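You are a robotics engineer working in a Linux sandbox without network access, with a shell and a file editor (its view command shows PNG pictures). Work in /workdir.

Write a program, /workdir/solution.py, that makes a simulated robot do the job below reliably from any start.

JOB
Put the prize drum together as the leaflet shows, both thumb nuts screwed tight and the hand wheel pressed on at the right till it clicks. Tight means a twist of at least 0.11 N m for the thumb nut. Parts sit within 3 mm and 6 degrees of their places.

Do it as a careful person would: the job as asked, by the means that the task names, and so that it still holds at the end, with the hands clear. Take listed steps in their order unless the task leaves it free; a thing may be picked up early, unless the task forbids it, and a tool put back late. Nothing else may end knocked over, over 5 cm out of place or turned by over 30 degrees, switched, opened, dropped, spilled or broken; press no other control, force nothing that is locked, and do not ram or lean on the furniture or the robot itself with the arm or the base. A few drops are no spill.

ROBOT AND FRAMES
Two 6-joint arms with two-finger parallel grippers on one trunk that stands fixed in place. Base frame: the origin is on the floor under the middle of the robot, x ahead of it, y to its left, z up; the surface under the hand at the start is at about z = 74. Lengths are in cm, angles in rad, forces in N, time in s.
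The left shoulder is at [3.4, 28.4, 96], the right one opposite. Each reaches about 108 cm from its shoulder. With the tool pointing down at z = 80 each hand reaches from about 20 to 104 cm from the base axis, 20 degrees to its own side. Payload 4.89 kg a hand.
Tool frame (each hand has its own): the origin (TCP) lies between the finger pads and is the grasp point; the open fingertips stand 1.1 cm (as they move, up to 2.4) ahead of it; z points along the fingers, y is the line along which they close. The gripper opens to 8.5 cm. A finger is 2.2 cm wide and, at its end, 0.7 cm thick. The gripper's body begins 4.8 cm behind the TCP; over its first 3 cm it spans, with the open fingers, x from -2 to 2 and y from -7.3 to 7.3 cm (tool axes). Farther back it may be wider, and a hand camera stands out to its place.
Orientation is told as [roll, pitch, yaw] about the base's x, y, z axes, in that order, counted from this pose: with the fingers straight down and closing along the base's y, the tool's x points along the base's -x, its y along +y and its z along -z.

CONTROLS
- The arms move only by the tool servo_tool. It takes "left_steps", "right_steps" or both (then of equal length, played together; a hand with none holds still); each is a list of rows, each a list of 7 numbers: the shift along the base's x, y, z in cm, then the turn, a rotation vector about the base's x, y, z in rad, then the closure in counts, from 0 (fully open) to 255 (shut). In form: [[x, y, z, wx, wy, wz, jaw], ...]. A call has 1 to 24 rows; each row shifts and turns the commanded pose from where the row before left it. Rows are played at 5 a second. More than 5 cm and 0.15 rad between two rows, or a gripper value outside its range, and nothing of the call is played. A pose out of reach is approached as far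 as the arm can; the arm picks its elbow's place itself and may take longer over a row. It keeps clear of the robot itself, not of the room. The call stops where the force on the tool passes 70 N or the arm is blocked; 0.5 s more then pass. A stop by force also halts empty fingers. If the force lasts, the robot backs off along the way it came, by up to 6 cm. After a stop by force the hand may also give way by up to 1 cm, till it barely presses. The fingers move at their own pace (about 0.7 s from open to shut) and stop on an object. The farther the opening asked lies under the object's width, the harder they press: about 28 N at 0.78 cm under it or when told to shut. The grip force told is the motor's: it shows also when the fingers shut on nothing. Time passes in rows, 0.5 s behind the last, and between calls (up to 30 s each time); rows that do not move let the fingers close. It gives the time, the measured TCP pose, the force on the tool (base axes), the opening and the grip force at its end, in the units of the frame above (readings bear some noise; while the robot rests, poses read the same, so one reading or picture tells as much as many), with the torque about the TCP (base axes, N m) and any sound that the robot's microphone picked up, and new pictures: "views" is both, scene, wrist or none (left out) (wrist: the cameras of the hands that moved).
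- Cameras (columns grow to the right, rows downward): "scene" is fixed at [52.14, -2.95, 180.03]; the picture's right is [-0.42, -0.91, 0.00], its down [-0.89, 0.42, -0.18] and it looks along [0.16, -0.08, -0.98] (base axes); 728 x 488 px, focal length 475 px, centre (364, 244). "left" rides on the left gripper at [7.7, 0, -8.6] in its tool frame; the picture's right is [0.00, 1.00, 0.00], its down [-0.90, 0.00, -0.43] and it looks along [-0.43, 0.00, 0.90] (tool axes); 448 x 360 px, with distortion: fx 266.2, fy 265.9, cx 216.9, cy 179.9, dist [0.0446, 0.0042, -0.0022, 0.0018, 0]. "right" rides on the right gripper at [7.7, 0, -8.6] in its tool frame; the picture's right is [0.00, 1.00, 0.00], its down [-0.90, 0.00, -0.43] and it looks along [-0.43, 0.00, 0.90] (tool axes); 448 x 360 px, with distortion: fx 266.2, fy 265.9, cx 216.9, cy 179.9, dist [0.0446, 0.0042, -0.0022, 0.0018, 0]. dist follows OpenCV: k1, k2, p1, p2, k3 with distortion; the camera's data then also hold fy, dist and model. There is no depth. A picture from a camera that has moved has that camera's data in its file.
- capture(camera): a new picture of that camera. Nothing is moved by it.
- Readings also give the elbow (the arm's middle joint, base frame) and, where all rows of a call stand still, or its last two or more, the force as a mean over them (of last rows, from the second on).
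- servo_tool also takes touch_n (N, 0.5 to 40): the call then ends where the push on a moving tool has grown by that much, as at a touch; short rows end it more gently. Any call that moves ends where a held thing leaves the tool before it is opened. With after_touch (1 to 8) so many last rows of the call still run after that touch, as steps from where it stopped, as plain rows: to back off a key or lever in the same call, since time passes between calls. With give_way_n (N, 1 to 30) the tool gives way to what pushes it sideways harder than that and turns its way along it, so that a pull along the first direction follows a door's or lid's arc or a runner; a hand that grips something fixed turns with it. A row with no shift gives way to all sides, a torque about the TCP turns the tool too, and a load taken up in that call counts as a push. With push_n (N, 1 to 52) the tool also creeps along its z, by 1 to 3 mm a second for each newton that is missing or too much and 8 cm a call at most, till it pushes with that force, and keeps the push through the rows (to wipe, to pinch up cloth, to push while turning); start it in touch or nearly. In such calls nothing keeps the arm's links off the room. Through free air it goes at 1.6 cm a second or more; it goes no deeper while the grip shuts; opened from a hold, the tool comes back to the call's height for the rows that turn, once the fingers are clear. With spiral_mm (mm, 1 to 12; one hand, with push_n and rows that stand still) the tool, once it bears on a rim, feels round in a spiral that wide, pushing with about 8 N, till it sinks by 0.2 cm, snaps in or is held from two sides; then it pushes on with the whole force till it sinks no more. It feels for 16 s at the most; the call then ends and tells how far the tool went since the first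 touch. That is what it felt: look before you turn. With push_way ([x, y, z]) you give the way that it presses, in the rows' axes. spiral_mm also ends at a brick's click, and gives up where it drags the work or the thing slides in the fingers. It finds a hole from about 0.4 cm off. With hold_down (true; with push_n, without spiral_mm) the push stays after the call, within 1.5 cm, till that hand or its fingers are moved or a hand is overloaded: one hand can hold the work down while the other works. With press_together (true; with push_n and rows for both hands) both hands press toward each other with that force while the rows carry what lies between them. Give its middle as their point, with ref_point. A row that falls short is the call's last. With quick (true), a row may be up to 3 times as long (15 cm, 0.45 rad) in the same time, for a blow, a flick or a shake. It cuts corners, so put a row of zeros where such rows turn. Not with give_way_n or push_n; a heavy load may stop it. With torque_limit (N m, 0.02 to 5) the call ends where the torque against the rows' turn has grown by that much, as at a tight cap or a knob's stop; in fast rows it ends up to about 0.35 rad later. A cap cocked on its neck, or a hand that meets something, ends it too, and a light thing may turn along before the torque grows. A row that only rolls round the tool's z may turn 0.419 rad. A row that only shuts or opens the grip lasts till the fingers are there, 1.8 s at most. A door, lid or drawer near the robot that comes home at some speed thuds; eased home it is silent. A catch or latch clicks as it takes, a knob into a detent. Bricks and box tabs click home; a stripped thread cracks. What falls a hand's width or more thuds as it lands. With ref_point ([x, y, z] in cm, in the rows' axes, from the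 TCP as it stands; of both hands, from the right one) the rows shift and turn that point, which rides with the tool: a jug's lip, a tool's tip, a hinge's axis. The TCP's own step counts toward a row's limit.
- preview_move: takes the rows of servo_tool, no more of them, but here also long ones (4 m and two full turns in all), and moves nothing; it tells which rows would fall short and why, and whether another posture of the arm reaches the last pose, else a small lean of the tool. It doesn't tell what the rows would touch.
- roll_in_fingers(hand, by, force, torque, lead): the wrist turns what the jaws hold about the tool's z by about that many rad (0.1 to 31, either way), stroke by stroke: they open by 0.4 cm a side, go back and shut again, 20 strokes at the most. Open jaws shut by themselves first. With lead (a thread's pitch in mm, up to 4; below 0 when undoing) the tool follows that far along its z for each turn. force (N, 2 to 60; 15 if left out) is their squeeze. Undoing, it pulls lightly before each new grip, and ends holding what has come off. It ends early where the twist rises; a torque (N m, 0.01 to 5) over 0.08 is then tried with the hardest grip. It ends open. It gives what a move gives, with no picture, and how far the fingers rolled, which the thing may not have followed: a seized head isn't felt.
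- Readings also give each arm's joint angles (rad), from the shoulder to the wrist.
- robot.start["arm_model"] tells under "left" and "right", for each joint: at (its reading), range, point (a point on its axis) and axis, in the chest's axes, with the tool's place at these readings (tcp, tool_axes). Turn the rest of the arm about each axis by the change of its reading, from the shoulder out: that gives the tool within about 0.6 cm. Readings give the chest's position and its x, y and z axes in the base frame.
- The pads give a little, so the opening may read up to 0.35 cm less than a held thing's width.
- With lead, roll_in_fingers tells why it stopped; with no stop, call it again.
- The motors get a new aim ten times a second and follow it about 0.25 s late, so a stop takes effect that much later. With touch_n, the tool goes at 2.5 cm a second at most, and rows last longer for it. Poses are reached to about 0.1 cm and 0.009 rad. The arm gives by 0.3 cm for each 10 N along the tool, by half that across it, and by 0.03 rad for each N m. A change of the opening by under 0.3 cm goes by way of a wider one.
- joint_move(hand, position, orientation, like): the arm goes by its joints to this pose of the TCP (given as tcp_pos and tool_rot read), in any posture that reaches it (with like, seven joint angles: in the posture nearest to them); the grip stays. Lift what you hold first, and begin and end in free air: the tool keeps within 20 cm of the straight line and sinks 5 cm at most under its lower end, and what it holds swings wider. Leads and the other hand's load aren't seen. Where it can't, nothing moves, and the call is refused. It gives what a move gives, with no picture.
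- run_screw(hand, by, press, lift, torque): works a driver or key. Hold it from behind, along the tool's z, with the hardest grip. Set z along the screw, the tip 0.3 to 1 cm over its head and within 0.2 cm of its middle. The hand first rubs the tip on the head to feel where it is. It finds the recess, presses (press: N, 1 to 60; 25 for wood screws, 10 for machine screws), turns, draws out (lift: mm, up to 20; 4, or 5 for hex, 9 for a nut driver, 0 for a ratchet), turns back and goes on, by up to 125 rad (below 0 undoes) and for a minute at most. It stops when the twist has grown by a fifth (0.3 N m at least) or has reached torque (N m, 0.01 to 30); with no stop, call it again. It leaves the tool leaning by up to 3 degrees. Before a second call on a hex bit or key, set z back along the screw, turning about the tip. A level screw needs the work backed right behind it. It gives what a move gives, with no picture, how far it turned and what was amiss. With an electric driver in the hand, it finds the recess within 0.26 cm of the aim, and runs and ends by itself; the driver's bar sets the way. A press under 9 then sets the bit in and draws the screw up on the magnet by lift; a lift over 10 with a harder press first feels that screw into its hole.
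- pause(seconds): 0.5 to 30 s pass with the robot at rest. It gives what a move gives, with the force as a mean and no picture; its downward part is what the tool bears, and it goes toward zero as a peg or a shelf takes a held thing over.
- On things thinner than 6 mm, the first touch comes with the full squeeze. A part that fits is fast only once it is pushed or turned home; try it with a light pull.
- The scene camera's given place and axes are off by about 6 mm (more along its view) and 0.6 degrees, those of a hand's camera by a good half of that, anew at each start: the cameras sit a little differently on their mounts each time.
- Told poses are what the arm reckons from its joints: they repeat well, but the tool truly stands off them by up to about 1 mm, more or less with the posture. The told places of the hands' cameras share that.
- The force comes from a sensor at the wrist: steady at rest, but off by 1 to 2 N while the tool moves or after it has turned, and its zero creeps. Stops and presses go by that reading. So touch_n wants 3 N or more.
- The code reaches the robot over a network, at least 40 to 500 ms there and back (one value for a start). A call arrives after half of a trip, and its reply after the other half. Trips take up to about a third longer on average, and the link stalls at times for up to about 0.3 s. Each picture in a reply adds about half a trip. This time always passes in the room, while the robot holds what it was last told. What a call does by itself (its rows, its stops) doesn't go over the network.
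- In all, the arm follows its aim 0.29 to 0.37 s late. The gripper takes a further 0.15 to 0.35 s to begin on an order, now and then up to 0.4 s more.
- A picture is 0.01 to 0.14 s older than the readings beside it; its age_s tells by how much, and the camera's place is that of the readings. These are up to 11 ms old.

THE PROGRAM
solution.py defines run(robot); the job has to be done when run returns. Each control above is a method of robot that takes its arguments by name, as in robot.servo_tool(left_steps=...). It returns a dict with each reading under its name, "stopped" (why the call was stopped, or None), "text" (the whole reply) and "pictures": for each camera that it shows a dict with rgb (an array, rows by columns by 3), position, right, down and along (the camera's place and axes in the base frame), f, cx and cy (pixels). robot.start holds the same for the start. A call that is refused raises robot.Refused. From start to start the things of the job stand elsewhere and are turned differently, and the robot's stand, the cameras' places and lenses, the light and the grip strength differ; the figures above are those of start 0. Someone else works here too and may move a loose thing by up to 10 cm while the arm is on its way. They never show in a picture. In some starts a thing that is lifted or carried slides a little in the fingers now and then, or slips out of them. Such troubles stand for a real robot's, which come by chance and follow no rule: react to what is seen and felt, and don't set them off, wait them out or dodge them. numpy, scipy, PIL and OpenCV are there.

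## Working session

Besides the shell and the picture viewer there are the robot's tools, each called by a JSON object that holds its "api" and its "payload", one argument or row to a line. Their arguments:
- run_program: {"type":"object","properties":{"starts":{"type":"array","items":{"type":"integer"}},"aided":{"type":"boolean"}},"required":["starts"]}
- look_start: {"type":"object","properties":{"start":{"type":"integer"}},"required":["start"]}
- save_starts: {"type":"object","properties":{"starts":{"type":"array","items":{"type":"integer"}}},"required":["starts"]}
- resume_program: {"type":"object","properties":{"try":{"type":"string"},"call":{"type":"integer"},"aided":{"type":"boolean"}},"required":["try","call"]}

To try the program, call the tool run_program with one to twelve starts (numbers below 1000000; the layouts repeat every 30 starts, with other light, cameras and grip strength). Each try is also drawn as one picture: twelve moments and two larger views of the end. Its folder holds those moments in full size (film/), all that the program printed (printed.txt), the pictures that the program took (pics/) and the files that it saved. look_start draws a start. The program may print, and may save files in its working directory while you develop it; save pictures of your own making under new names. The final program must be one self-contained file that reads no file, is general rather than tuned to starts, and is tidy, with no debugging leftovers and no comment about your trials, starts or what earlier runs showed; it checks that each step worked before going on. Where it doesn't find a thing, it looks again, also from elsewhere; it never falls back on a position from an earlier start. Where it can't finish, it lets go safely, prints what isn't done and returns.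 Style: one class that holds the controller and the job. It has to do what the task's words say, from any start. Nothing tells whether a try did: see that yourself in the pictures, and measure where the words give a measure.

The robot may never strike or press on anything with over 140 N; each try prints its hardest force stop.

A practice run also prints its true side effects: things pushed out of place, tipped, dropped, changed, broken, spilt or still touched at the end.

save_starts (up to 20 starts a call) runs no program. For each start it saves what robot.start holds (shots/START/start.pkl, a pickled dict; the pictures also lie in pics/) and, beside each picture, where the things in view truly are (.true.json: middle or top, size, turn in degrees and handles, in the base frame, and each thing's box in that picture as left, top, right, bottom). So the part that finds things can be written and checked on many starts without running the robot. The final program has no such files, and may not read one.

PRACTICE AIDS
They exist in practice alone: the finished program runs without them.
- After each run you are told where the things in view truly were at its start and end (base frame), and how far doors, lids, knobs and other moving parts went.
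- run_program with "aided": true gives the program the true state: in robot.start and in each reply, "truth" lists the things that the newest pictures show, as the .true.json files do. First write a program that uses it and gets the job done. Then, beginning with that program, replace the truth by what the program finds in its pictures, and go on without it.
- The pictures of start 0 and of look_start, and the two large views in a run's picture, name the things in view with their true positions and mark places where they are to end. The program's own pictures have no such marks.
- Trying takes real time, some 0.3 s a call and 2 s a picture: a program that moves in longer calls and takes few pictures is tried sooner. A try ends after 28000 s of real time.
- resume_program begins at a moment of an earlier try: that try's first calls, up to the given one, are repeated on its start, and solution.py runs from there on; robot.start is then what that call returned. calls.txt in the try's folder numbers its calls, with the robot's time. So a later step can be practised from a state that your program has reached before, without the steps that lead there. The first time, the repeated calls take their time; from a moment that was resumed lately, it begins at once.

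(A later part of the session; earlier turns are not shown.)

```bash
cd /workdir && cat build.sh && wc -l src/*.py && awk 'length>120' src/*.py | head && cat src/g_job.py
```

```text
#!/bin/bash
cd /workdir
if [ "$1" = final ]; then cat src/[a-g]_*.py > solution.py; else cat src/[a-g]_*.py dev/debug.py > solution.py; fi
python -m py_compile solution.py && wc -l solution.py
   75 src/a_head.py
   63 src/b_shapes.py
  128 src/c_parts.py
  182 src/d_vision.py
  234 src/e_find.py
  225 src/f_arm.py
  713 src/g_job.py
 1620 total


# ---------------------------------------------------------------------------- the job

ATTEMPTS = 8
NUT_TORQUE = 0.15

# How each kind of part is pushed home: cm a row, the force that ends a push, how many pushes it may take, and how far
# it is then drawn back.  Pressing the wheel on shoves the drum to one end of its play; drawing back centres it again.
PUSHES = dict(dish=(0.08, 12, 5, 0), post=(0.08, 12, 5, 0), drum=(0.08, 9, 1, 0), nut=(0.08, 12, 5, 0),
              wheel=(0.06, 5, 5, 0.62))


class DrumAssembly:
    """Holds the robot, what it knows of the things on the table, and the job.

    A step that goes wrong raises RuntimeError and is begun anew; a thing that is nowhere to be found
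    raises LookupError and ends the job.
    """

    def __init__(self, robot):
        self.robot = robot
        self.readings = robot.start
        self.heard = []
        self.picture_numbers = itertools.count(1)
        self.jaws = dict.fromkeys(HANDS, 0)
        self.pad_views = {hand: [] for hand in HANDS}
        self.mounts = dict.fromkeys(HANDS, CAMERA_MOUNT)
        self.casts = {name: wood_cast(picture["rgb"].astype(np.float32))
                      for name, picture in robot.start["pictures"].items()}
        self.models = dict(MODELS)
        self.expected = {kind: KINDS[kind]["count"] for kind in KINDS}
        self.things = []
        self.load = None
        self.refuted = []
        self.last_grasp, self.failed_grasps = None, []
        self.done = {}

    # ------------------------------------------------------------------ moving

    def call(self, control, **arguments):
        """Uses one of the robot's controls and tells why it stopped early, if it did."""
        try:
            self.readings = getattr(self.robot, control)(**arguments)
        except self.robot.Refused as refusal:
            raise RuntimeError(f"the robot refused a move: {refusal}")
        self.heard += [line for line in self.readings["text"].splitlines() if line.startswith("heard")]
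        if self.load and abs(self.width(self.load["hand"]) - self.load["width"]) > 0.7:
            kind, width = self.load["kind"], self.width(self.load["hand"])
            self.load = dict(self.load, width=width) if width > 0.5 else None
            raise RuntimeError(f"the {kind} has slipped in the fingers")
        return self.readings["stopped"]

    def tool(self, hand):
        axes = Rotation.from_euler("xyz", self.readings[hand + "_tool_rot"]).as_matrix() @ DOWN
        return pose(self.readings[hand + "_tcp_pos"], axes)

    def width(self, hand):
        return self.readings[hand + "_gripper_width"]

    def borne(self, hand):
        """The weight that a hand bears at rest."""
        self.play(hand, np.zeros((3, 6)))
        return -self.readings[hand + "_contact_force"][2]

    def is_at(self, hand, goal, shift, twist):
        step = step_between(self.tool(hand), goal)
        return np.linalg.norm(step[:3]) < shift and np.linalg.norm(step[3:]) < twist

    def play(self, hand, steps, **options):
        """Plays shifts and turns of a hand and tells why they were stopped, if they were."""
        rows = [[*map(float, step), self.jaws[hand]] for step in steps]
        for first in range(0, len(rows), 24):
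            stopped = self.call("servo_tool", **{hand + "_steps": rows[first:first + 24]}, **options)
            if stopped:
                return stopped
        return None

    def follow(self, hand, path, pace, **options):
        """Moves a hand through these poses by at most this many cm a row."""
        steps = []
        for a, b in zip([self.tool(hand), *path], path):
            step = step_between(a, b)
            count = math.ceil(max(np.linalg.norm(step[:3]) / pace, np.linalg.norm(step[3:]) / 0.14, 1e-9))
            steps += [step / count] * count
        return self.play(hand, steps, **options)

    def move(self, hand, goal, pace=2.0):
        """Moves a hand straight to a pose through free air."""
        for _ in range(3):
            if self.is_at(hand, goal, 0.035, 0.005):
                return
            if self.follow(hand, [goal], pace):
                raise RuntimeError(f"the {hand} hand was stopped on its way")
        if not self.is_at(hand, goal, 0.6, 0.06):
            raise RuntimeError(f"the {hand} hand fell short of its aim")

    def bulk(self, hand):
        """Spheres that cover a hand and what it holds."""
        spheres = hand_spheres(self.width(hand))
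        if not self.load:
            return spheres
        corners = corners_of(MODELS[self.load["kind"]]["solids"])
        corners = apply(self.load["held"], corners[::1 + len(corners) // 60])
        return np.vstack([spheres, np.hstack([corners, np.tile([0, 1], (len(corners), 1))])])

    def travel(self, hand, goal):
        """Moves a hand to a pose over whatever lies between, with the other hand parked."""
        for other in HANDS:
            if other != hand and goal is not PARKED[hand]:
                self.park(other)
        if not self.is_at(hand, goal, 1.5, 0.15):
            shunned = [] if self.load or self.is_at(hand, goal, 6.0, math.pi) else [CLUTTER]
            if self.follow(hand, route(hand, self.tool(hand), goal, self.bulk(hand), self.scenery(), shunned), 4.0):
                raise RuntimeError(f"the {hand} hand was stopped on its way")
        self.move(hand, goal)

    def park(self, hand):
        if not self.is_at(hand, PARKED[hand], 2.0, 0.2):
            self.travel(hand, PARKED[hand])

    def set_jaws(self, hand, width):
        self.jaws[hand] = int(np.clip((OPEN - width) * 30, 0, 255))
        self.play(hand, np.zeros((1, 6)))

    def reach_for(self, hand, tool, width, kind, rough=False):
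        """From the stand-off, brings the fingers round a part of this width and shuts them on it."""
        self.set_jaws(hand, width + SLACK)
        self.move(hand, tool @ pose(-STAND_OFF * Z))
        if self.follow(hand, [tool], 0.4, touch_n=5):
            raise RuntimeError(f"the fingers met something on their way to the {kind}")
        self.move(hand, tool)
        self.set_jaws(hand, 0)
        if abs(self.width(hand) - width) > (width / 2 if rough else 0.55):
            raise RuntimeError(f"the fingers missed the {kind}")

    def withdraw(self, hand):
        """Opens the fingers a little, draws the hand back along them and opens them wide."""
        if self.jaws[hand] == 255:
            self.set_jaws(hand, self.width(hand) + SLACK)
        if self.follow(hand, [self.tool(hand) @ pose(-STAND_OFF * Z)], 2.0):
            raise RuntimeError(f"the {hand} hand was stopped on its way")
        self.set_jaws(hand, OPEN)

    # ------------------------------------------------------------------ seeing

    def known(self, kind):
        return [thing for thing in self.things if thing["kind"] == kind and not thing.get("gone")]

    def scenery(self, without=None):
        return [(thing["frame"], thing["model"]["solids"]) for thing in self.things if thing is not without]

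    def screened(self, view, without=None):
        return dict(view, screens=view["screens"] + self.scenery(without))

    def view_of(self, camera, reply):
        """A picture with its camera's pose and lens, its colours and its edges."""
        picture = reply["pictures"][camera]
        rgb = picture["rgb"].astype(np.float32)
        view = dict(tints(rgb, self.casts[camera]), rgb=rgb, edges=edge_field(rgb), screens=[],
                    number=next(self.picture_numbers),
                    camera=pose(picture["position"], along(np.array(picture["along"]), np.array(picture["right"]))),
                    focal=np.array([picture["f"], picture.get("fy", picture["f"])]),
                    centre=np.array([picture["cx"], picture["cy"]]), dist=np.array(picture.get("dist", np.zeros(5))))
        if camera in HANDS:
            tool, width = self.tool(camera), self.width(camera)
            if width > OPEN - 0.1 and len(self.pad_views[camera]) < 8:
                self.pad_views[camera].append(view)
                self.mounts[camera] = calibrate(self.pad_views[camera])
            view.update(tool=tool, camera=tool @ self.mounts[camera], screens=[(tool, fingers(width))])
        return view

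    def look(self, hand):
        self.play(hand, np.zeros((2, 6)), views="wrist")
        return self.view_of(hand, self.readings)

    def easiest(self, tools, width, scenery, extra=0.0):
        """Of these poses for an empty hand, the one that is best reached: its cost, the hand and the pose."""
        costs = np.array([difficulty(hand, tools, width, scenery) + extra + 0.1 * unlike(tools, self.tool(hand))
                          + 0.01 * np.linalg.norm(tools[:, :3, 3] - self.tool(hand)[:3, 3], axis=1) for hand in HANDS])
        k, best = np.unravel_index(costs.argmin(), costs.shape)
        return costs.min(), HANDS[k], tools[best]

    def look_down(self, place, distance):
        """A picture of a place from the hand that can best take it, or None if neither can."""
        tools = np.array([pose(place, turn(Z * yaw * DEG) @ turn(Y * lean * DEG) @ DOWN)
                          @ pose(distance * unit(np.array([0.33, 0, -0.94])) - CAMERA_MOUNT[:3, 3])
                          for yaw in range(0, 360, 15) for lean in (15, 0, -15)])
        blocked = sum(hidden(place, (tools @ CAMERA_MOUNT)[:, :3, 3], *body) for body in self.scenery())
        cost, hand, tool = self.easiest(tools, OPEN, self.scenery() + [CLUTTER], np.tile([0, 0.2, 1], 24) + 3 * blocked)
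        if cost >= BARRED:
            return None
        self.travel(hand, tool)
        return self.look(hand)

    def leads(self, view, kind):
        """Where a view may show a thing that is missing: a place, a radius and the ways it may rest there."""
        rests, floors = KINDS[kind]["rests"], self.floors(kind)
        leads = [(place, KINDS[kind]["search"], rests) for place in patches(view, KINDS[kind], floors)
                 if kind != "rack" or floor_under(place, floors) == FELT]
        if kind != "post":
            return leads
        in_rack, in_base = ([thing["frame"] @ pose(hole) for thing in self.known(owner) for hole in holes]
                            for owner, holes in (("rack", RACK_HOLES), ("base", SOCKETS[-self.expected[kind]:])))
        return ([(hole[:3, 3], 1.0, rests[:1]) for hole in in_rack] + leads
                + [(place, 1.5, rests[:1]) for place in patches(view, STUD, floors)]
                + [(hole[:3, 3], 2.5, leanings(yaw_of(hole))) for hole in in_rack + in_base])

    def floors(self, kind):
        """The things that one of this kind may stand on."""
        return self.known("tray") + self.known("base") if kind in PARTS + ("rack",) else []

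    def doubts(self, thing):
        """How often a thing of this kind was sought in vain at this place."""
        return sum(other["kind"] == thing["kind"] and not apart(middle_of(thing), [other]) for other in self.refuted)

    def credit(self, thing):
        return thing["match"] + thing["support"] + 0.5 * thing["close"] - self.doubts(thing)

    def survey(self, view, kinds):
        """Brings what is known of these kinds of things up to date with a view.

        A thing that is not where it was counts as gone, but is kept clear of till it turns up elsewhere.
        """
        for kind in (kind for kind in kinds if self.expected[kind]):
            before, found, gone = [thing for thing in self.things if thing["kind"] == kind], [], []
            self.things = [thing for thing in self.things if thing["kind"] != kind]
            scene, model, floors = self.screened(view), self.models[kind], self.floors(kind)
            for old in before:
                shown, rests = share_shown(scene, old), KINDS[kind]["rests"]
                rests = rests + [rest for rest in [old["rest"]] if rest and rest not in rests]
                thing = shown > 0.6 and recognise(scene, kind, model, floors, middle_of(old), 2.5, rests, old)
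                if thing and convincing(thing, foreseen=True) and apart(middle_of(thing), found):
                    found.append(thing)
                elif shown < 0.85 and not old.get("gone"):
                    found.append(old)
                else:
                    gone.append(dict(old, gone=True))
            sure = sum(thing["close"] and not self.doubts(thing) for thing in found) >= self.expected[kind]
            for place, radius, rests in [] if sure else self.leads(scene, kind):
                thing = apart(place, found) and recognise(scene, kind, model, floors, place, radius, rests)
                if thing and convincing(thing, foreseen=radius <= 1) and apart(middle_of(thing), found):
                    found.append(thing)
            self.things += (sorted(found, key=self.credit, reverse=True) + gone)[:self.expected[kind]]

    def sought(self):
        """The kinds of things to look for.  The leaflet is only kept clear of, so it need be found but once."""
        return [kind for kind in KINDS if kind != "leaflet" or not self.known(kind)]

    def inspect(self, place):
        view = self.look_down(place, 38.0)
        if view:
            self.survey(view, self.sought())

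    def take_stock(self):
        """Finds all things anew in the scene picture, then looks closer at the base and at either side of it."""
        for hand in HANDS:
            self.park(hand)
        self.things = [dict(thing, gone=thing["kind"] in PARTS) for thing in self.things]
        self.survey(self.view_of("scene", self.robot.capture(camera="scene")), self.sought())
        self.comb("base")
        if not self.known("leaflet"):
            self.inspect(self.base()["frame"][:3, 3] + 12 * X + 8 * Z)
        for side in (-1, 0, 1):
            place = self.base()["frame"][:3, 3] + side * 32 * Y
            trays = [tray["frame"][:3, 3] for tray in self.known("tray")]
            self.inspect(next((tray for tray in trays if np.linalg.norm(tray - place) < 16), place))

    def comb(self, kind):
        """Looks at one patch of the table after another till a thing of this kind is known and not in doubt."""
        places = [middle_of(thing) for thing in self.things if thing["kind"] == kind]
        places += [np.array([x, y, TABLE]) for x in (55, 85) for y in (-60, -35, -10, 15, 35)]
        while places and all(self.doubts(thing) for thing in self.known(kind)):
            self.inspect(places.pop(0))
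        if not self.known(kind):
            raise LookupError(f"no {kind} is to be seen on the table")

    def base(self):
        return next(thing for thing in self.things if thing["kind"] == "base")

    def measure_base(self, view):
< truncated lines 295-425 >
... cannot be put there as it is held")
        return tool

    def turning(self, nut):
        """The cost, the hand and the tool's pose for turning a nut that sits at this pose."""
        tools = nut @ SPINS["nut"] @ pose(2.7 * Z, DOWN)
        costs = np.array([sum(difficulty(hand, tools @ flat(0, 0, 0, roll), NUT_WIDTH + SLACK, self.scenery())
                              for roll in (0, 1.3, 2.6)) + 0.2 * unlike(tools, self.tool(hand))
                          + 0.05 * np.linalg.norm(self.tool(hand)[:3, 3] - nut[:3, 3]) for hand in HANDS])
        k, spin = np.unravel_index(costs.argmin(), costs.shape)
        return costs.min(), HANDS[k], tools[spin]

    def haul(self):
        """The shortest clear shift of the base, if it needs one, after which a hand can turn either nut."""
        base = self.base()
        corners = apply(base["frame"], oblong(20, 17, 1.3))
        rim = np.linspace(corners, np.roll(corners, 1, 0), 30)
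        for shift in sorted(grid(12, 1), key=np.linalg.norm):
            margin = 0.7 if shift.any() else 0.2
            if shift.any() and (shift[0] >= 0 or distances(rim + shift, self.scenery(base)).min() < 0.9):
                continue
            if all(self.turning(shifted(base["frame"], shift + margin * X) @ place)[0] < BARRED
                   for _, kind, place, *_ in STEPS if kind == "nut"):
                return shift
        raise RuntimeError("the base cannot be brought within reach")

    # ------------------------------------------------------------------ handling

    def draw_base_near(self):
        """Draws the bare base toward the robot, with the fingertips in its recess, till all of it is within reach."""
        for _ in range(6):
            shift = self.haul()
            if not shift.any():
                return
            floor = self.base()["frame"] @ pose(RECESS)
            tools = floor @ spins(24) @ pose((fingertip(0) + 0.15) * Z, DOWN)
            cost, hand, tool = self.easiest(tools, 0, self.scenery(self.base()))
            if cost >= BARRED:
                raise RuntimeError("no hand reaches the base's recess")
            self.travel(hand, shifted(tool, STAND_OFF * Z))
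            self.set_jaws(hand, 0)
            self.follow(hand, [shifted(tool, -Z)], 0.3, touch_n=4)
            if not self.is_at(hand, tool, 0.4, 0.1):
                raise RuntimeError("the fingertips missed the base's recess")
            pressed = shifted(self.tool(hand), -0.25 * Z)
            self.follow(hand, [pressed, shifted(pressed, shift + 1.25 * unit(shift))], 0.3, touch_n=25)
            self.move(hand, shifted(self.tool(hand), STAND_OFF * Z - 0.5 * unit(shift)))
            self.set_jaws(hand, OPEN)
            self.base()["frame"] = shifted(self.base()["frame"], shift)
            self.inspect(self.base()["frame"][:3, 3])
        raise RuntimeError("the base does not come within reach")

    def approach(self, kind, place):
        """Brings a hand to the stand-off of a loose part that is meant for this place; gives the plan for it."""
        view = None
        for count in range(6):
            plans = [self.plan(thing, self.base()["frame"] @ place) for thing in self.known(kind)]
            plan = max(plans, key=self.urgency)
            thing, hand, stand_off = plan["thing"], plan["hand"], plan["tool"] @ pose(-STAND_OFF * Z)
            if plan["cost"] >= BARRED:
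                self.refuted += self.known(kind)
                raise RuntimeError(f"the {kind} lies where no hand can take it")
            just_seen = view and thing["seen_in"] == view["number"]
            if just_seen and self.is_at(hand, stand_off, 1.5, 0.3):
                return plan
            self.last_grasp = plan["tool"]
            self.travel(hand, stand_off)
            if just_seen and count > 2:
                return plan
            view = self.look(hand)
            self.survey(view, PARTS)
            if all(other["seen_in"] != view["number"] for other in self.known(kind)):
                self.refuted.append(thing)
                raise RuntimeError(f"the {kind} is not where it was")
        raise RuntimeError(f"the {kind} is not to be seen well from close by")

    def pick_up(self, plan):
        """Takes a loose part and lifts it, or draws it out backward if something is above it."""
        thing, hand = plan["thing"], plan["hand"]
        self.things = [other for other in self.things if other is not thing]
        self.reach_for(hand, plan["tool"], plan["width"], thing["kind"], plan["rough"])
        tool = self.tool(hand)
        self.load = dict(kind=thing["kind"], hand=hand, width=self.width(hand), held=inverse(tool) @ thing["frame"],
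                         down=-tool[2, :3])
        ways = np.array([[shifted(tool, rise * Z) for rise in (2, 3, 4)],
                         [shifted(tool, 0.6 * Z) @ pose(-back * Z) for back in (0, STAND_OFF / 2, STAND_OFF)]])
        up, back = (gaps(hand, posture(hand, way), self.bulk(hand), self.scenery())[0].min() for way in ways)
        for stage in ways[0, 2:] if up > min(back, 0.2) else ways[1, ::2]:
            self.move(hand, stage, 0.8)
        if thing["kind"] == "post" and self.borne(hand) > 2.3:
            self.follow(hand, [tool], 0.2, touch_n=10)
            self.let_go()
            raise RuntimeError("the post sticks in its hole")

    def let_go(self):
        hand, self.load = self.load["hand"], None
        self.withdraw(hand)

    def lower(self):
        """Lowers the held part till it touches, and lets go of it."""
        tool = self.tool(self.load["hand"])
        self.follow(self.load["hand"], [shifted(tool, (TABLE - tool[2, 3]) * Z)], 0.12, touch_n=3)
        self.let_go()

    def put_down(self, spot):
        """Sets the held part down on a free spot, from where it can be taken anew."""
        hand = self.load["hand"]
        self.travel(hand, shifted(self.placing_pose(spot["frame"]), 3 * Z))
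        self.measure_load(self.look(hand))
        self.move(hand, shifted(self.placing_pose(spot["frame"]), 2.5 * Z))
        self.lower()
        self.things.append(dict(spot, match=1.0, support=1.0, close=True, seen_in=None))

    def lay_aside(self):
        """Puts the held part on a free spot where it lies low and far from the table's near edge, if there is one."""
        spots = self.free_spots(self.load["kind"], self.scenery())
        if not spots:
            raise RuntimeError(f"there is no free spot for the {self.load['kind']}")
        self.put_down(min(spots, key=lambda spot: self.placing(spot["frame"])[0] + middle_of(spot) @ (-0.1, 0, 0.5)))

    def line_up(self, place, way_out, depth):
        """Holds the part beside its place and measures both; gives the tool's pose for it there, and the way out."""
        hand, base, measured = self.load["hand"], self.base()["frame"], False
        for _ in range(4):
            tool, out = self.placing_pose(base @ place), base[:3, :3] @ way_out
            aside = tool[:3, 0] - (tool[:3, 0] @ out) * out
            lookout = shifted(tool, (depth + 1.5) * out - 2.5 * aside)
            if measured and self.is_at(hand, lookout, 1.0, 0.1):
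                return tool, out
            self.travel(hand, lookout)
            view = self.look(hand)
            self.measure_load(view)
            base, measured = self.measure_base(view), True
        raise RuntimeError(f"the {self.load['kind']} does not stay in line with its place")

    def is_caught(self, hand):
        """Whether the held nut is on its stud: raised a little, it is then kept from moving sideways."""
        start = self.tool(hand)
        raised = shifted(start, 0.2 * Z)
        self.move(hand, raised)
        caught = self.follow(hand, [raised @ pose(1.1 * Y)], 0.08, touch_n=4)
        self.move(hand, raised, 0.2)
        if caught:
            self.follow(hand, [shifted(start, -1.2 * Z)], 0.08, touch_n=8)
        return bool(caught)

    def push_home(self, tool, out, depth):
        """Tries once to push the held part in till the tool is at this pose; tells whether it went home."""
        hand, kind = self.load["hand"], self.load["kind"]
        pace, force, pushes, rebound = PUSHES[kind]
        self.move(hand, shifted(tool, (depth + 0.5) * out))
        self.heard, gap = [], depth + 0.3
        for _ in range(pushes):
            touched = self.follow(hand, [shifted(tool, -1.2 * out)], pace, touch_n=force)
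            gap, before = (self.tool(hand) - tool)[:3, 3] @ out, gap
            if kind == "wheel":
                self.play(hand, np.zeros((1, 6)))
                home = any("snap" in sound for sound in self.heard)
            else:
                home = touched and gap < min(0.45 * depth, 0.35)
            if home or not touched or gap > before - 0.05:
                break
        home = home or (kind == "nut" and touched and self.is_caught(hand))
        self.move(hand, shifted(self.tool(hand), (rebound if home else depth + 1.0 - gap) * out), 0.3)
        return home

    def insert(self, place, way_out, depth):
        """Brings the held part to its place on the base; if it misses, it is aimed anew and tried round the aim."""
        for offset in np.vstack([np.zeros((2, 3)), circle(0.12, 0, 4), circle(0.22, 0, 6)]):
            tool, out = self.line_up(place, way_out, depth)
            if self.push_home(shifted(tool, along(out, tool[:3, 1]) @ offset), out, depth):
                return
        raise RuntimeError(f"the {self.load['kind']} does not go into its place")

    def tighten(self, place):
        """Screws down the nut that sits on a stud at this place, till the twist has risen; gives the hand used."""
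        for measured in (False, True):
            cost, hand, tool = self.turning(self.base()["frame"] @ place)
            if cost >= BARRED:
                raise RuntimeError("no hand can turn the nut")
            self.travel(hand, tool @ pose(-STAND_OFF * Z))
            if not measured:
                self.sits(self.look(hand), "nut", place)
        self.reach_for(hand, tool, NUT_WIDTH, "nut")
        for _ in range(4):
            self.call("roll_in_fingers", hand=hand, by=12, force=20, torque=NUT_TORQUE, lead=1.5)
            tight = "rose to the torque" in self.readings["text"]
            if tight:
                break
        self.set_jaws(hand, NUT_WIDTH + SLACK)
        self.withdraw(hand)
        if not tight:
            raise RuntimeError("the nut does not come tight")
        return hand

    def free_hands(self):
        """Puts down what is held, and opens and withdraws the hands."""
        if self.load:
            try:
                self.lay_aside()
            except RuntimeError:
                if self.load:
                    self.lower()
        for hand in HANDS:
            if self.jaws[hand]:
                self.withdraw(hand)

    # ------------------------------------------------------------------ the steps

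    def note_done(self):
        """Brings the base's model and the counts of loose parts into line with the steps that are done."""
        model = MODELS["base"]
        for kind, place in self.done.values():
            model = with_part(model, MOUNTED[kind], place)
            there = middle_of(dict(kind=kind, frame=self.base()["frame"] @ place))
            self.things = [thing for thing in self.things if thing["kind"] != kind or apart(there, [thing])]
        self.models["base"] = self.base()["model"] = model
        for kind in PARTS:
            self.expected[kind] = KINDS[kind]["count"] - sum(kind == used for used, _ in self.done.values())

    def mount(self, kind, place, way_out, depth):
        """Brings a loose part to its place on the base and checks that it sits there."""
        self.comb(kind)
        for _ in range(4):
            plan = self.approach(kind, place)
            self.pick_up(plan)
            if plan["rough"]:
                self.lay_aside()
            elif plan["spot"]:
                self.put_down(plan["spot"])
            else:
                break
        else:
            raise RuntimeError(f"no grasp brings the {kind} to its place")
        self.insert(place, way_out, depth)
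        self.let_go()
        if not (self.sits(self.look(plan["hand"]), kind, place) or self.is_in_place(kind, place)):
            raise RuntimeError(f"the {kind} does not sit in its place")

    def attempt(self, name, kind, place, way_out, depth, again):
        """Tries one step of the leaflet; after a setback it first sees how things stand."""
        if again:
            self.free_hands()
            self.take_stock()
        halfway = shifted(place, -NUT_RUN / 2 * Z) if kind == "nut" else place
        if not (again and self.is_in_place(kind, halfway)):
            if not self.done:
                self.draw_base_near()
            self.mount(kind, place, way_out, depth)
        if kind == "nut":
            hand, place = self.tighten(place), shifted(place, -NUT_RUN * Z)
            if not (self.sits(self.look(hand), kind, place) or self.is_in_place(kind, place)):
                raise RuntimeError("the nut is not down on its post")
        self.done[name] = kind, place
        self.note_done()

    def work(self, step):
        """Keeps at one step of the leaflet till it is done."""
        self.failed_grasps = []
        for count in range(ATTEMPTS):
            self.last_grasp = None
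            try:
                return self.attempt(*step, again=count > 0)
            except RuntimeError as trouble:
                print(f"Setback with {step[0]}: {trouble}.")
                self.failed_grasps += [] if self.last_grasp is None else [self.last_grasp]
        raise LookupError(f"{ATTEMPTS} attempts at one step went wrong")

    def recheck(self, step):
        """Looks again at a part that only lies in its place, and puts it back if it has left it."""
        name, kind, place = step[:3]
        del self.done[name]
        self.note_done()
        if self.is_in_place(kind, place):
            self.done[name] = kind, place
        else:
            self.work(step)

    def run(self):
        """Does the leaflet's steps in their order, clears the hands and tells what is not done."""
        for hand in HANDS:
            self.view_of(hand, self.robot.start)
        self.survey(self.view_of("scene", self.robot.start), ["leaflet"])
        try:
            self.take_stock()
            for step in STEPS:
                self.work(step)
            self.recheck(STEPS[0])
        except (RuntimeError, LookupError) as trouble:
            print(f"Giving up: {trouble}.")
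        try:
            self.free_hands()
            for hand in HANDS:
                self.park(hand)
        except RuntimeError as trouble:
            print(f"The hands may not be clear: {trouble}.")
        undone = [name for name, *_ in STEPS if name not in self.done]
        print(f"Not done: {', '.join(undone)}." if undone else "The prize drum is put together.")


def run(robot):
    DrumAssembly(robot).run()
```

```bash
cd /workdir && sed -n 285,430p src/g_job.py
```

```text
        start = thing_of(base["model"], base["frame"], (0.5, 0.5, 0.05, 0.003, 0.003, 0.03))
        seen = refind(self.screened(view, base), start, trials, grid(1.2, 0.15), 0.15)
        if seen["support"] < 0.4:
            raise RuntimeError("the base is not where it was")
        base["frame"] = flat(*seen["frame"][:2, 3], TABLE, yaw_of(seen["frame"]))
        return seen["frame"]

    def measure_load(self, view):
        """Fits the held part to a view: it may have slid down between the fingers or turned about them."""
        tool, kind = view["tool"], self.load["kind"]
        frame, (x, y, z) = tool @ self.load["held"], tool[:3, :3].T
        downs = unit(np.array([self.load["down"], -tool[2, :3]]) * [1, 0, 1])
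        across = 0.07 + 0.2 * np.linalg.norm(downs[0] - downs[1])
        start = thing_of(MODELS[kind], frame, (0.05, across, 0.3, 0.02, 0.004, 0.004),
                         tool[:3, :3] @ along(downs.sum(0), Y), apply(inverse(self.load["held"]), Z))
        trials = [turned(frame, y * tilt * DEG, tool[:3, 3] + z) for tilt in range(-30, 31, 3)]
        seen = refind(self.screened(view), start, trials, grid(1.5, 0.15, x, z), 0.15)
        if seen["support"] < 0.4:
            raise RuntimeError(f"the {kind} does not sit as it should between the fingers")
        self.load["held"] = inverse(tool) @ seen["frame"]
        view["screens"] = view["screens"] + [(seen["frame"], MODELS[kind]["solids"])]

    def sits(self, view, kind, place):
        """Whether a view shows a part at its place on the base.

        The drum must be down in both slots.  One that is seen caught above them is noted as a loose part.
        """
        body, middle = MODELS[kind], KINDS[kind]["middle"] * Z
        goal = self.base()["frame"] @ place
        goal = self.measure_base(dict(view, screens=view["screens"] + [(goal, body["solids"])])) @ place
        trials, spin, marks = [goal], 0.05, [middle]
        if kind == "drum":
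            trials = [shifted(goal @ facet, rise * Z) for facet in spins(72)[:9] for rise in (0, 0.7, 1.4)]
            spin, marks = 1.0, [socket[0] * Z for socket in SOCKETS]
        start = thing_of(body, goal, (0.2, 0.2, 0.2, 0.03, 0.03, spin), goal[:3, :3], middle)
        seen = dict(refind(self.screened(view), start, trials, grid(0.45, 0.15), 0.15), kind=kind)
        if not convincing(seen, foreseen=True):
            return False
        home = (np.linalg.norm(apply(seen["frame"] - goal, marks), axis=1).max() < 0.4
                and angle(seen["frame"][:3, 2], goal[:3, 2]) < 6 * DEG)
        if kind == "drum" and not home:
            self.things = [thing for thing in self.things if thing["kind"] != kind]
            self.things.append(dict(seen, rest=None, close=True, seen_in=view["number"]))
        return home

    def is_in_place(self, kind, place):
        """Goes to look whether a part sits at its place on the base."""
        view = self.look_down(apply(self.base()["frame"] @ place, KINDS[kind]["middle"] * Z), 28.0)
        return view is not None and self.sits(view, kind, place)

    # ------------------------------------------------------------------ planning

    def free_spots(self, kind, scenery):
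        """Ways in which a part can be put down, well clear of other things, between the trays' middles."""
        ends = [thing["frame"][:2, 3] for thing in self.things if thing["kind"] in ("tray", "base")]
        points = np.array([[*(a + (b - a) * share), 0] for a, b in itertools.combinations_with_replacement(ends, 2)
                           for share in np.linspace(0, 1, 9)])
        points = (points[:, None] + grid(9, 3)).reshape(-1, 3)
        points[:, 2] = floor_under(points, self.known("tray"))
        points = points[np.argsort(-distances(points + 9 * Z, scenery), kind="stable")]
        spots = []
        for rest in KINDS[kind]["rests"][:1 if kind == "drum" else -1]:
            corners = apply(resting(kind, rest, 0, 0, 0, 0), corners_of(MODELS[kind]["solids"]))
            size = np.clip(np.linalg.norm(corners[:, :2], axis=1).max() + 0.7, 3.5, 9)
            ring, chosen = np.vstack([circle(radius, 0.55, 24) for radius in np.arange(0, size, 0.5)]), []
            for point in points[distances(points[:, None] + ring, scenery).min(1) > 0.5]:
                if len(chosen) < 12 and all(np.linalg.norm(point - other) > 10 for other in chosen):
                    chosen.append(point)
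            spots += [dict(kind=kind, model=MODELS[kind], rest=rest, frame=resting(kind, rest, *point, yaw * DEG))
                      for point in chosen for yaw in (range(0, 360, 30) if len(rest[2]) > 1 else [0])]
        return spots

    def plan(self, thing, goal):
        """The cheapest way to bring a part to its goal: its cost, the hand, the width held and the tool's pose.

        With them comes the spot where the part must be put down and taken anew, or None.
        """
        kind, scenery = thing["kind"], self.scenery(thing)
        taking, tools = grasp_costs(kind, thing["frame"], scenery)
        for k, hand in enumerate(HANDS):
            taking[k] += (0.02 * np.linalg.norm(tools[..., :3, 3] - self.tool(hand)[:3, 3], axis=-1).clip(0, 40)
                          + 0.2 * unlike(tools, self.tool(hand)))
        for tool in self.failed_grasps:
            taking += 1 - unlike(tools, tool)
        direct = grasp_costs(kind, goal, scenery, resting_part=False)[0].min(2)
        onward, spots, by_spot = direct, [], None
        if (taking.min(2) + direct).min() > 7:
            spots = self.free_spots(kind, scenery)
        if spots:
            there = np.array([grasp_costs(kind, spot["frame"], scenery)[0].min(2) for spot in spots])
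            for _ in range(2):
                by_spot = there + (there + onward).min((1, 2), keepdims=True) + 3
                onward = np.minimum(direct, by_spot.min(0))
        total = taking + onward[..., None]
        if total.min() >= BARRED:
            return self.rough_plan(thing)
        k, grasp, spin = np.unravel_index(total.argmin(), total.shape)
        spot = None if onward[k, grasp] == direct[k, grasp] else spots[by_spot[:, k, grasp].argmin()]
        return dict(cost=total.min(), thing=thing, hand=HANDS[k], width=GRASPS[kind][grasp][0],
                    tool=tools[grasp, spin], spot=spot, rough=False)

    def rough_plan(self, thing):
        """A way to take a part anyhow, only to lay it somewhere better."""
        tools, widths = rough_grasps(thing["kind"], thing["frame"])
        extra = 20 + widths / 2 + lean_cost(tools, True) + sum(1 - unlike(tools, tool) for tool in self.failed_grasps)
        options = [(*self.easiest(tools[widths == width], width + SLACK, self.scenery(), extra[widths == width]), width)
                   for width in set(widths)]
        cost, hand, tool, width = min(options, key=lambda option: option[0])
        return dict(cost=cost, thing=thing, hand=hand, width=width, tool=tool, spot=None, rough=True)

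    def urgency(self, plan):
        """Of two like parts, one that lies in the way on the base goes first, and one that is in doubt goes last."""
        thing = plan["thing"]
        on_base = floor_under(apply(thing["frame"], SKINS[thing["kind"]]), [self.base()]).max() > TABLE
        return (-3 * self.doubts(thing) or 30 * on_base) - plan["cost"]

    def placing(self, frame):
        """The cost and the tool's pose for bringing the held part to this pose, or to one that looks the same."""
        hand = self.load["hand"]
        tools = frame @ SPINS[self.load["kind"]] @ inverse(self.load["held"])
        costs = (lean_cost(tools, False) + difficulty(hand, tools, self.load["width"] + SLACK, self.scenery())
                 + 0.2 * unlike(tools, self.tool(hand)))
        return costs.min(), tools[costs.argmin()]

    def placing_pose(self, frame):
        cost, tool = self.placing(frame)
        if cost >= BARRED:
            raise RuntimeError(f"the {self.load['kind']} cannot be put there as it is held")
        return tool

    def turning(self, nut):
        """The cost, the hand and the tool's pose for turning a nut that sits at this pose."""
        tools = nut @ SPINS["nut"] @ pose(2.7 * Z, DOWN)
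        costs = np.array([sum(difficulty(hand, tools @ flat(0, 0, 0, roll), NUT_WIDTH + SLACK, self.scenery())
                              for roll in (0, 1.3, 2.6)) + 0.2 * unlike(tools, self.tool(hand))
                          + 0.05 * np.linalg.norm(self.tool(hand)[:3, 3] - nut[:3, 3]) for hand in HANDS])
        k, spin = np.unravel_index(costs.argmin(), costs.shape)
        return costs.min(), HANDS[k], tools[spin]

    def haul(self):
        """The shortest clear shift of the base, if it needs one, after which a hand can turn either nut."""
        base = self.base()
        corners = apply(base["frame"], oblong(20, 17, 1.3))
        rim = np.linspace(corners, np.roll(corners, 1, 0), 30)
        for shift in sorted(grid(12, 1), key=np.linalg.norm):
            margin = 0.7 if shift.any() else 0.2
```

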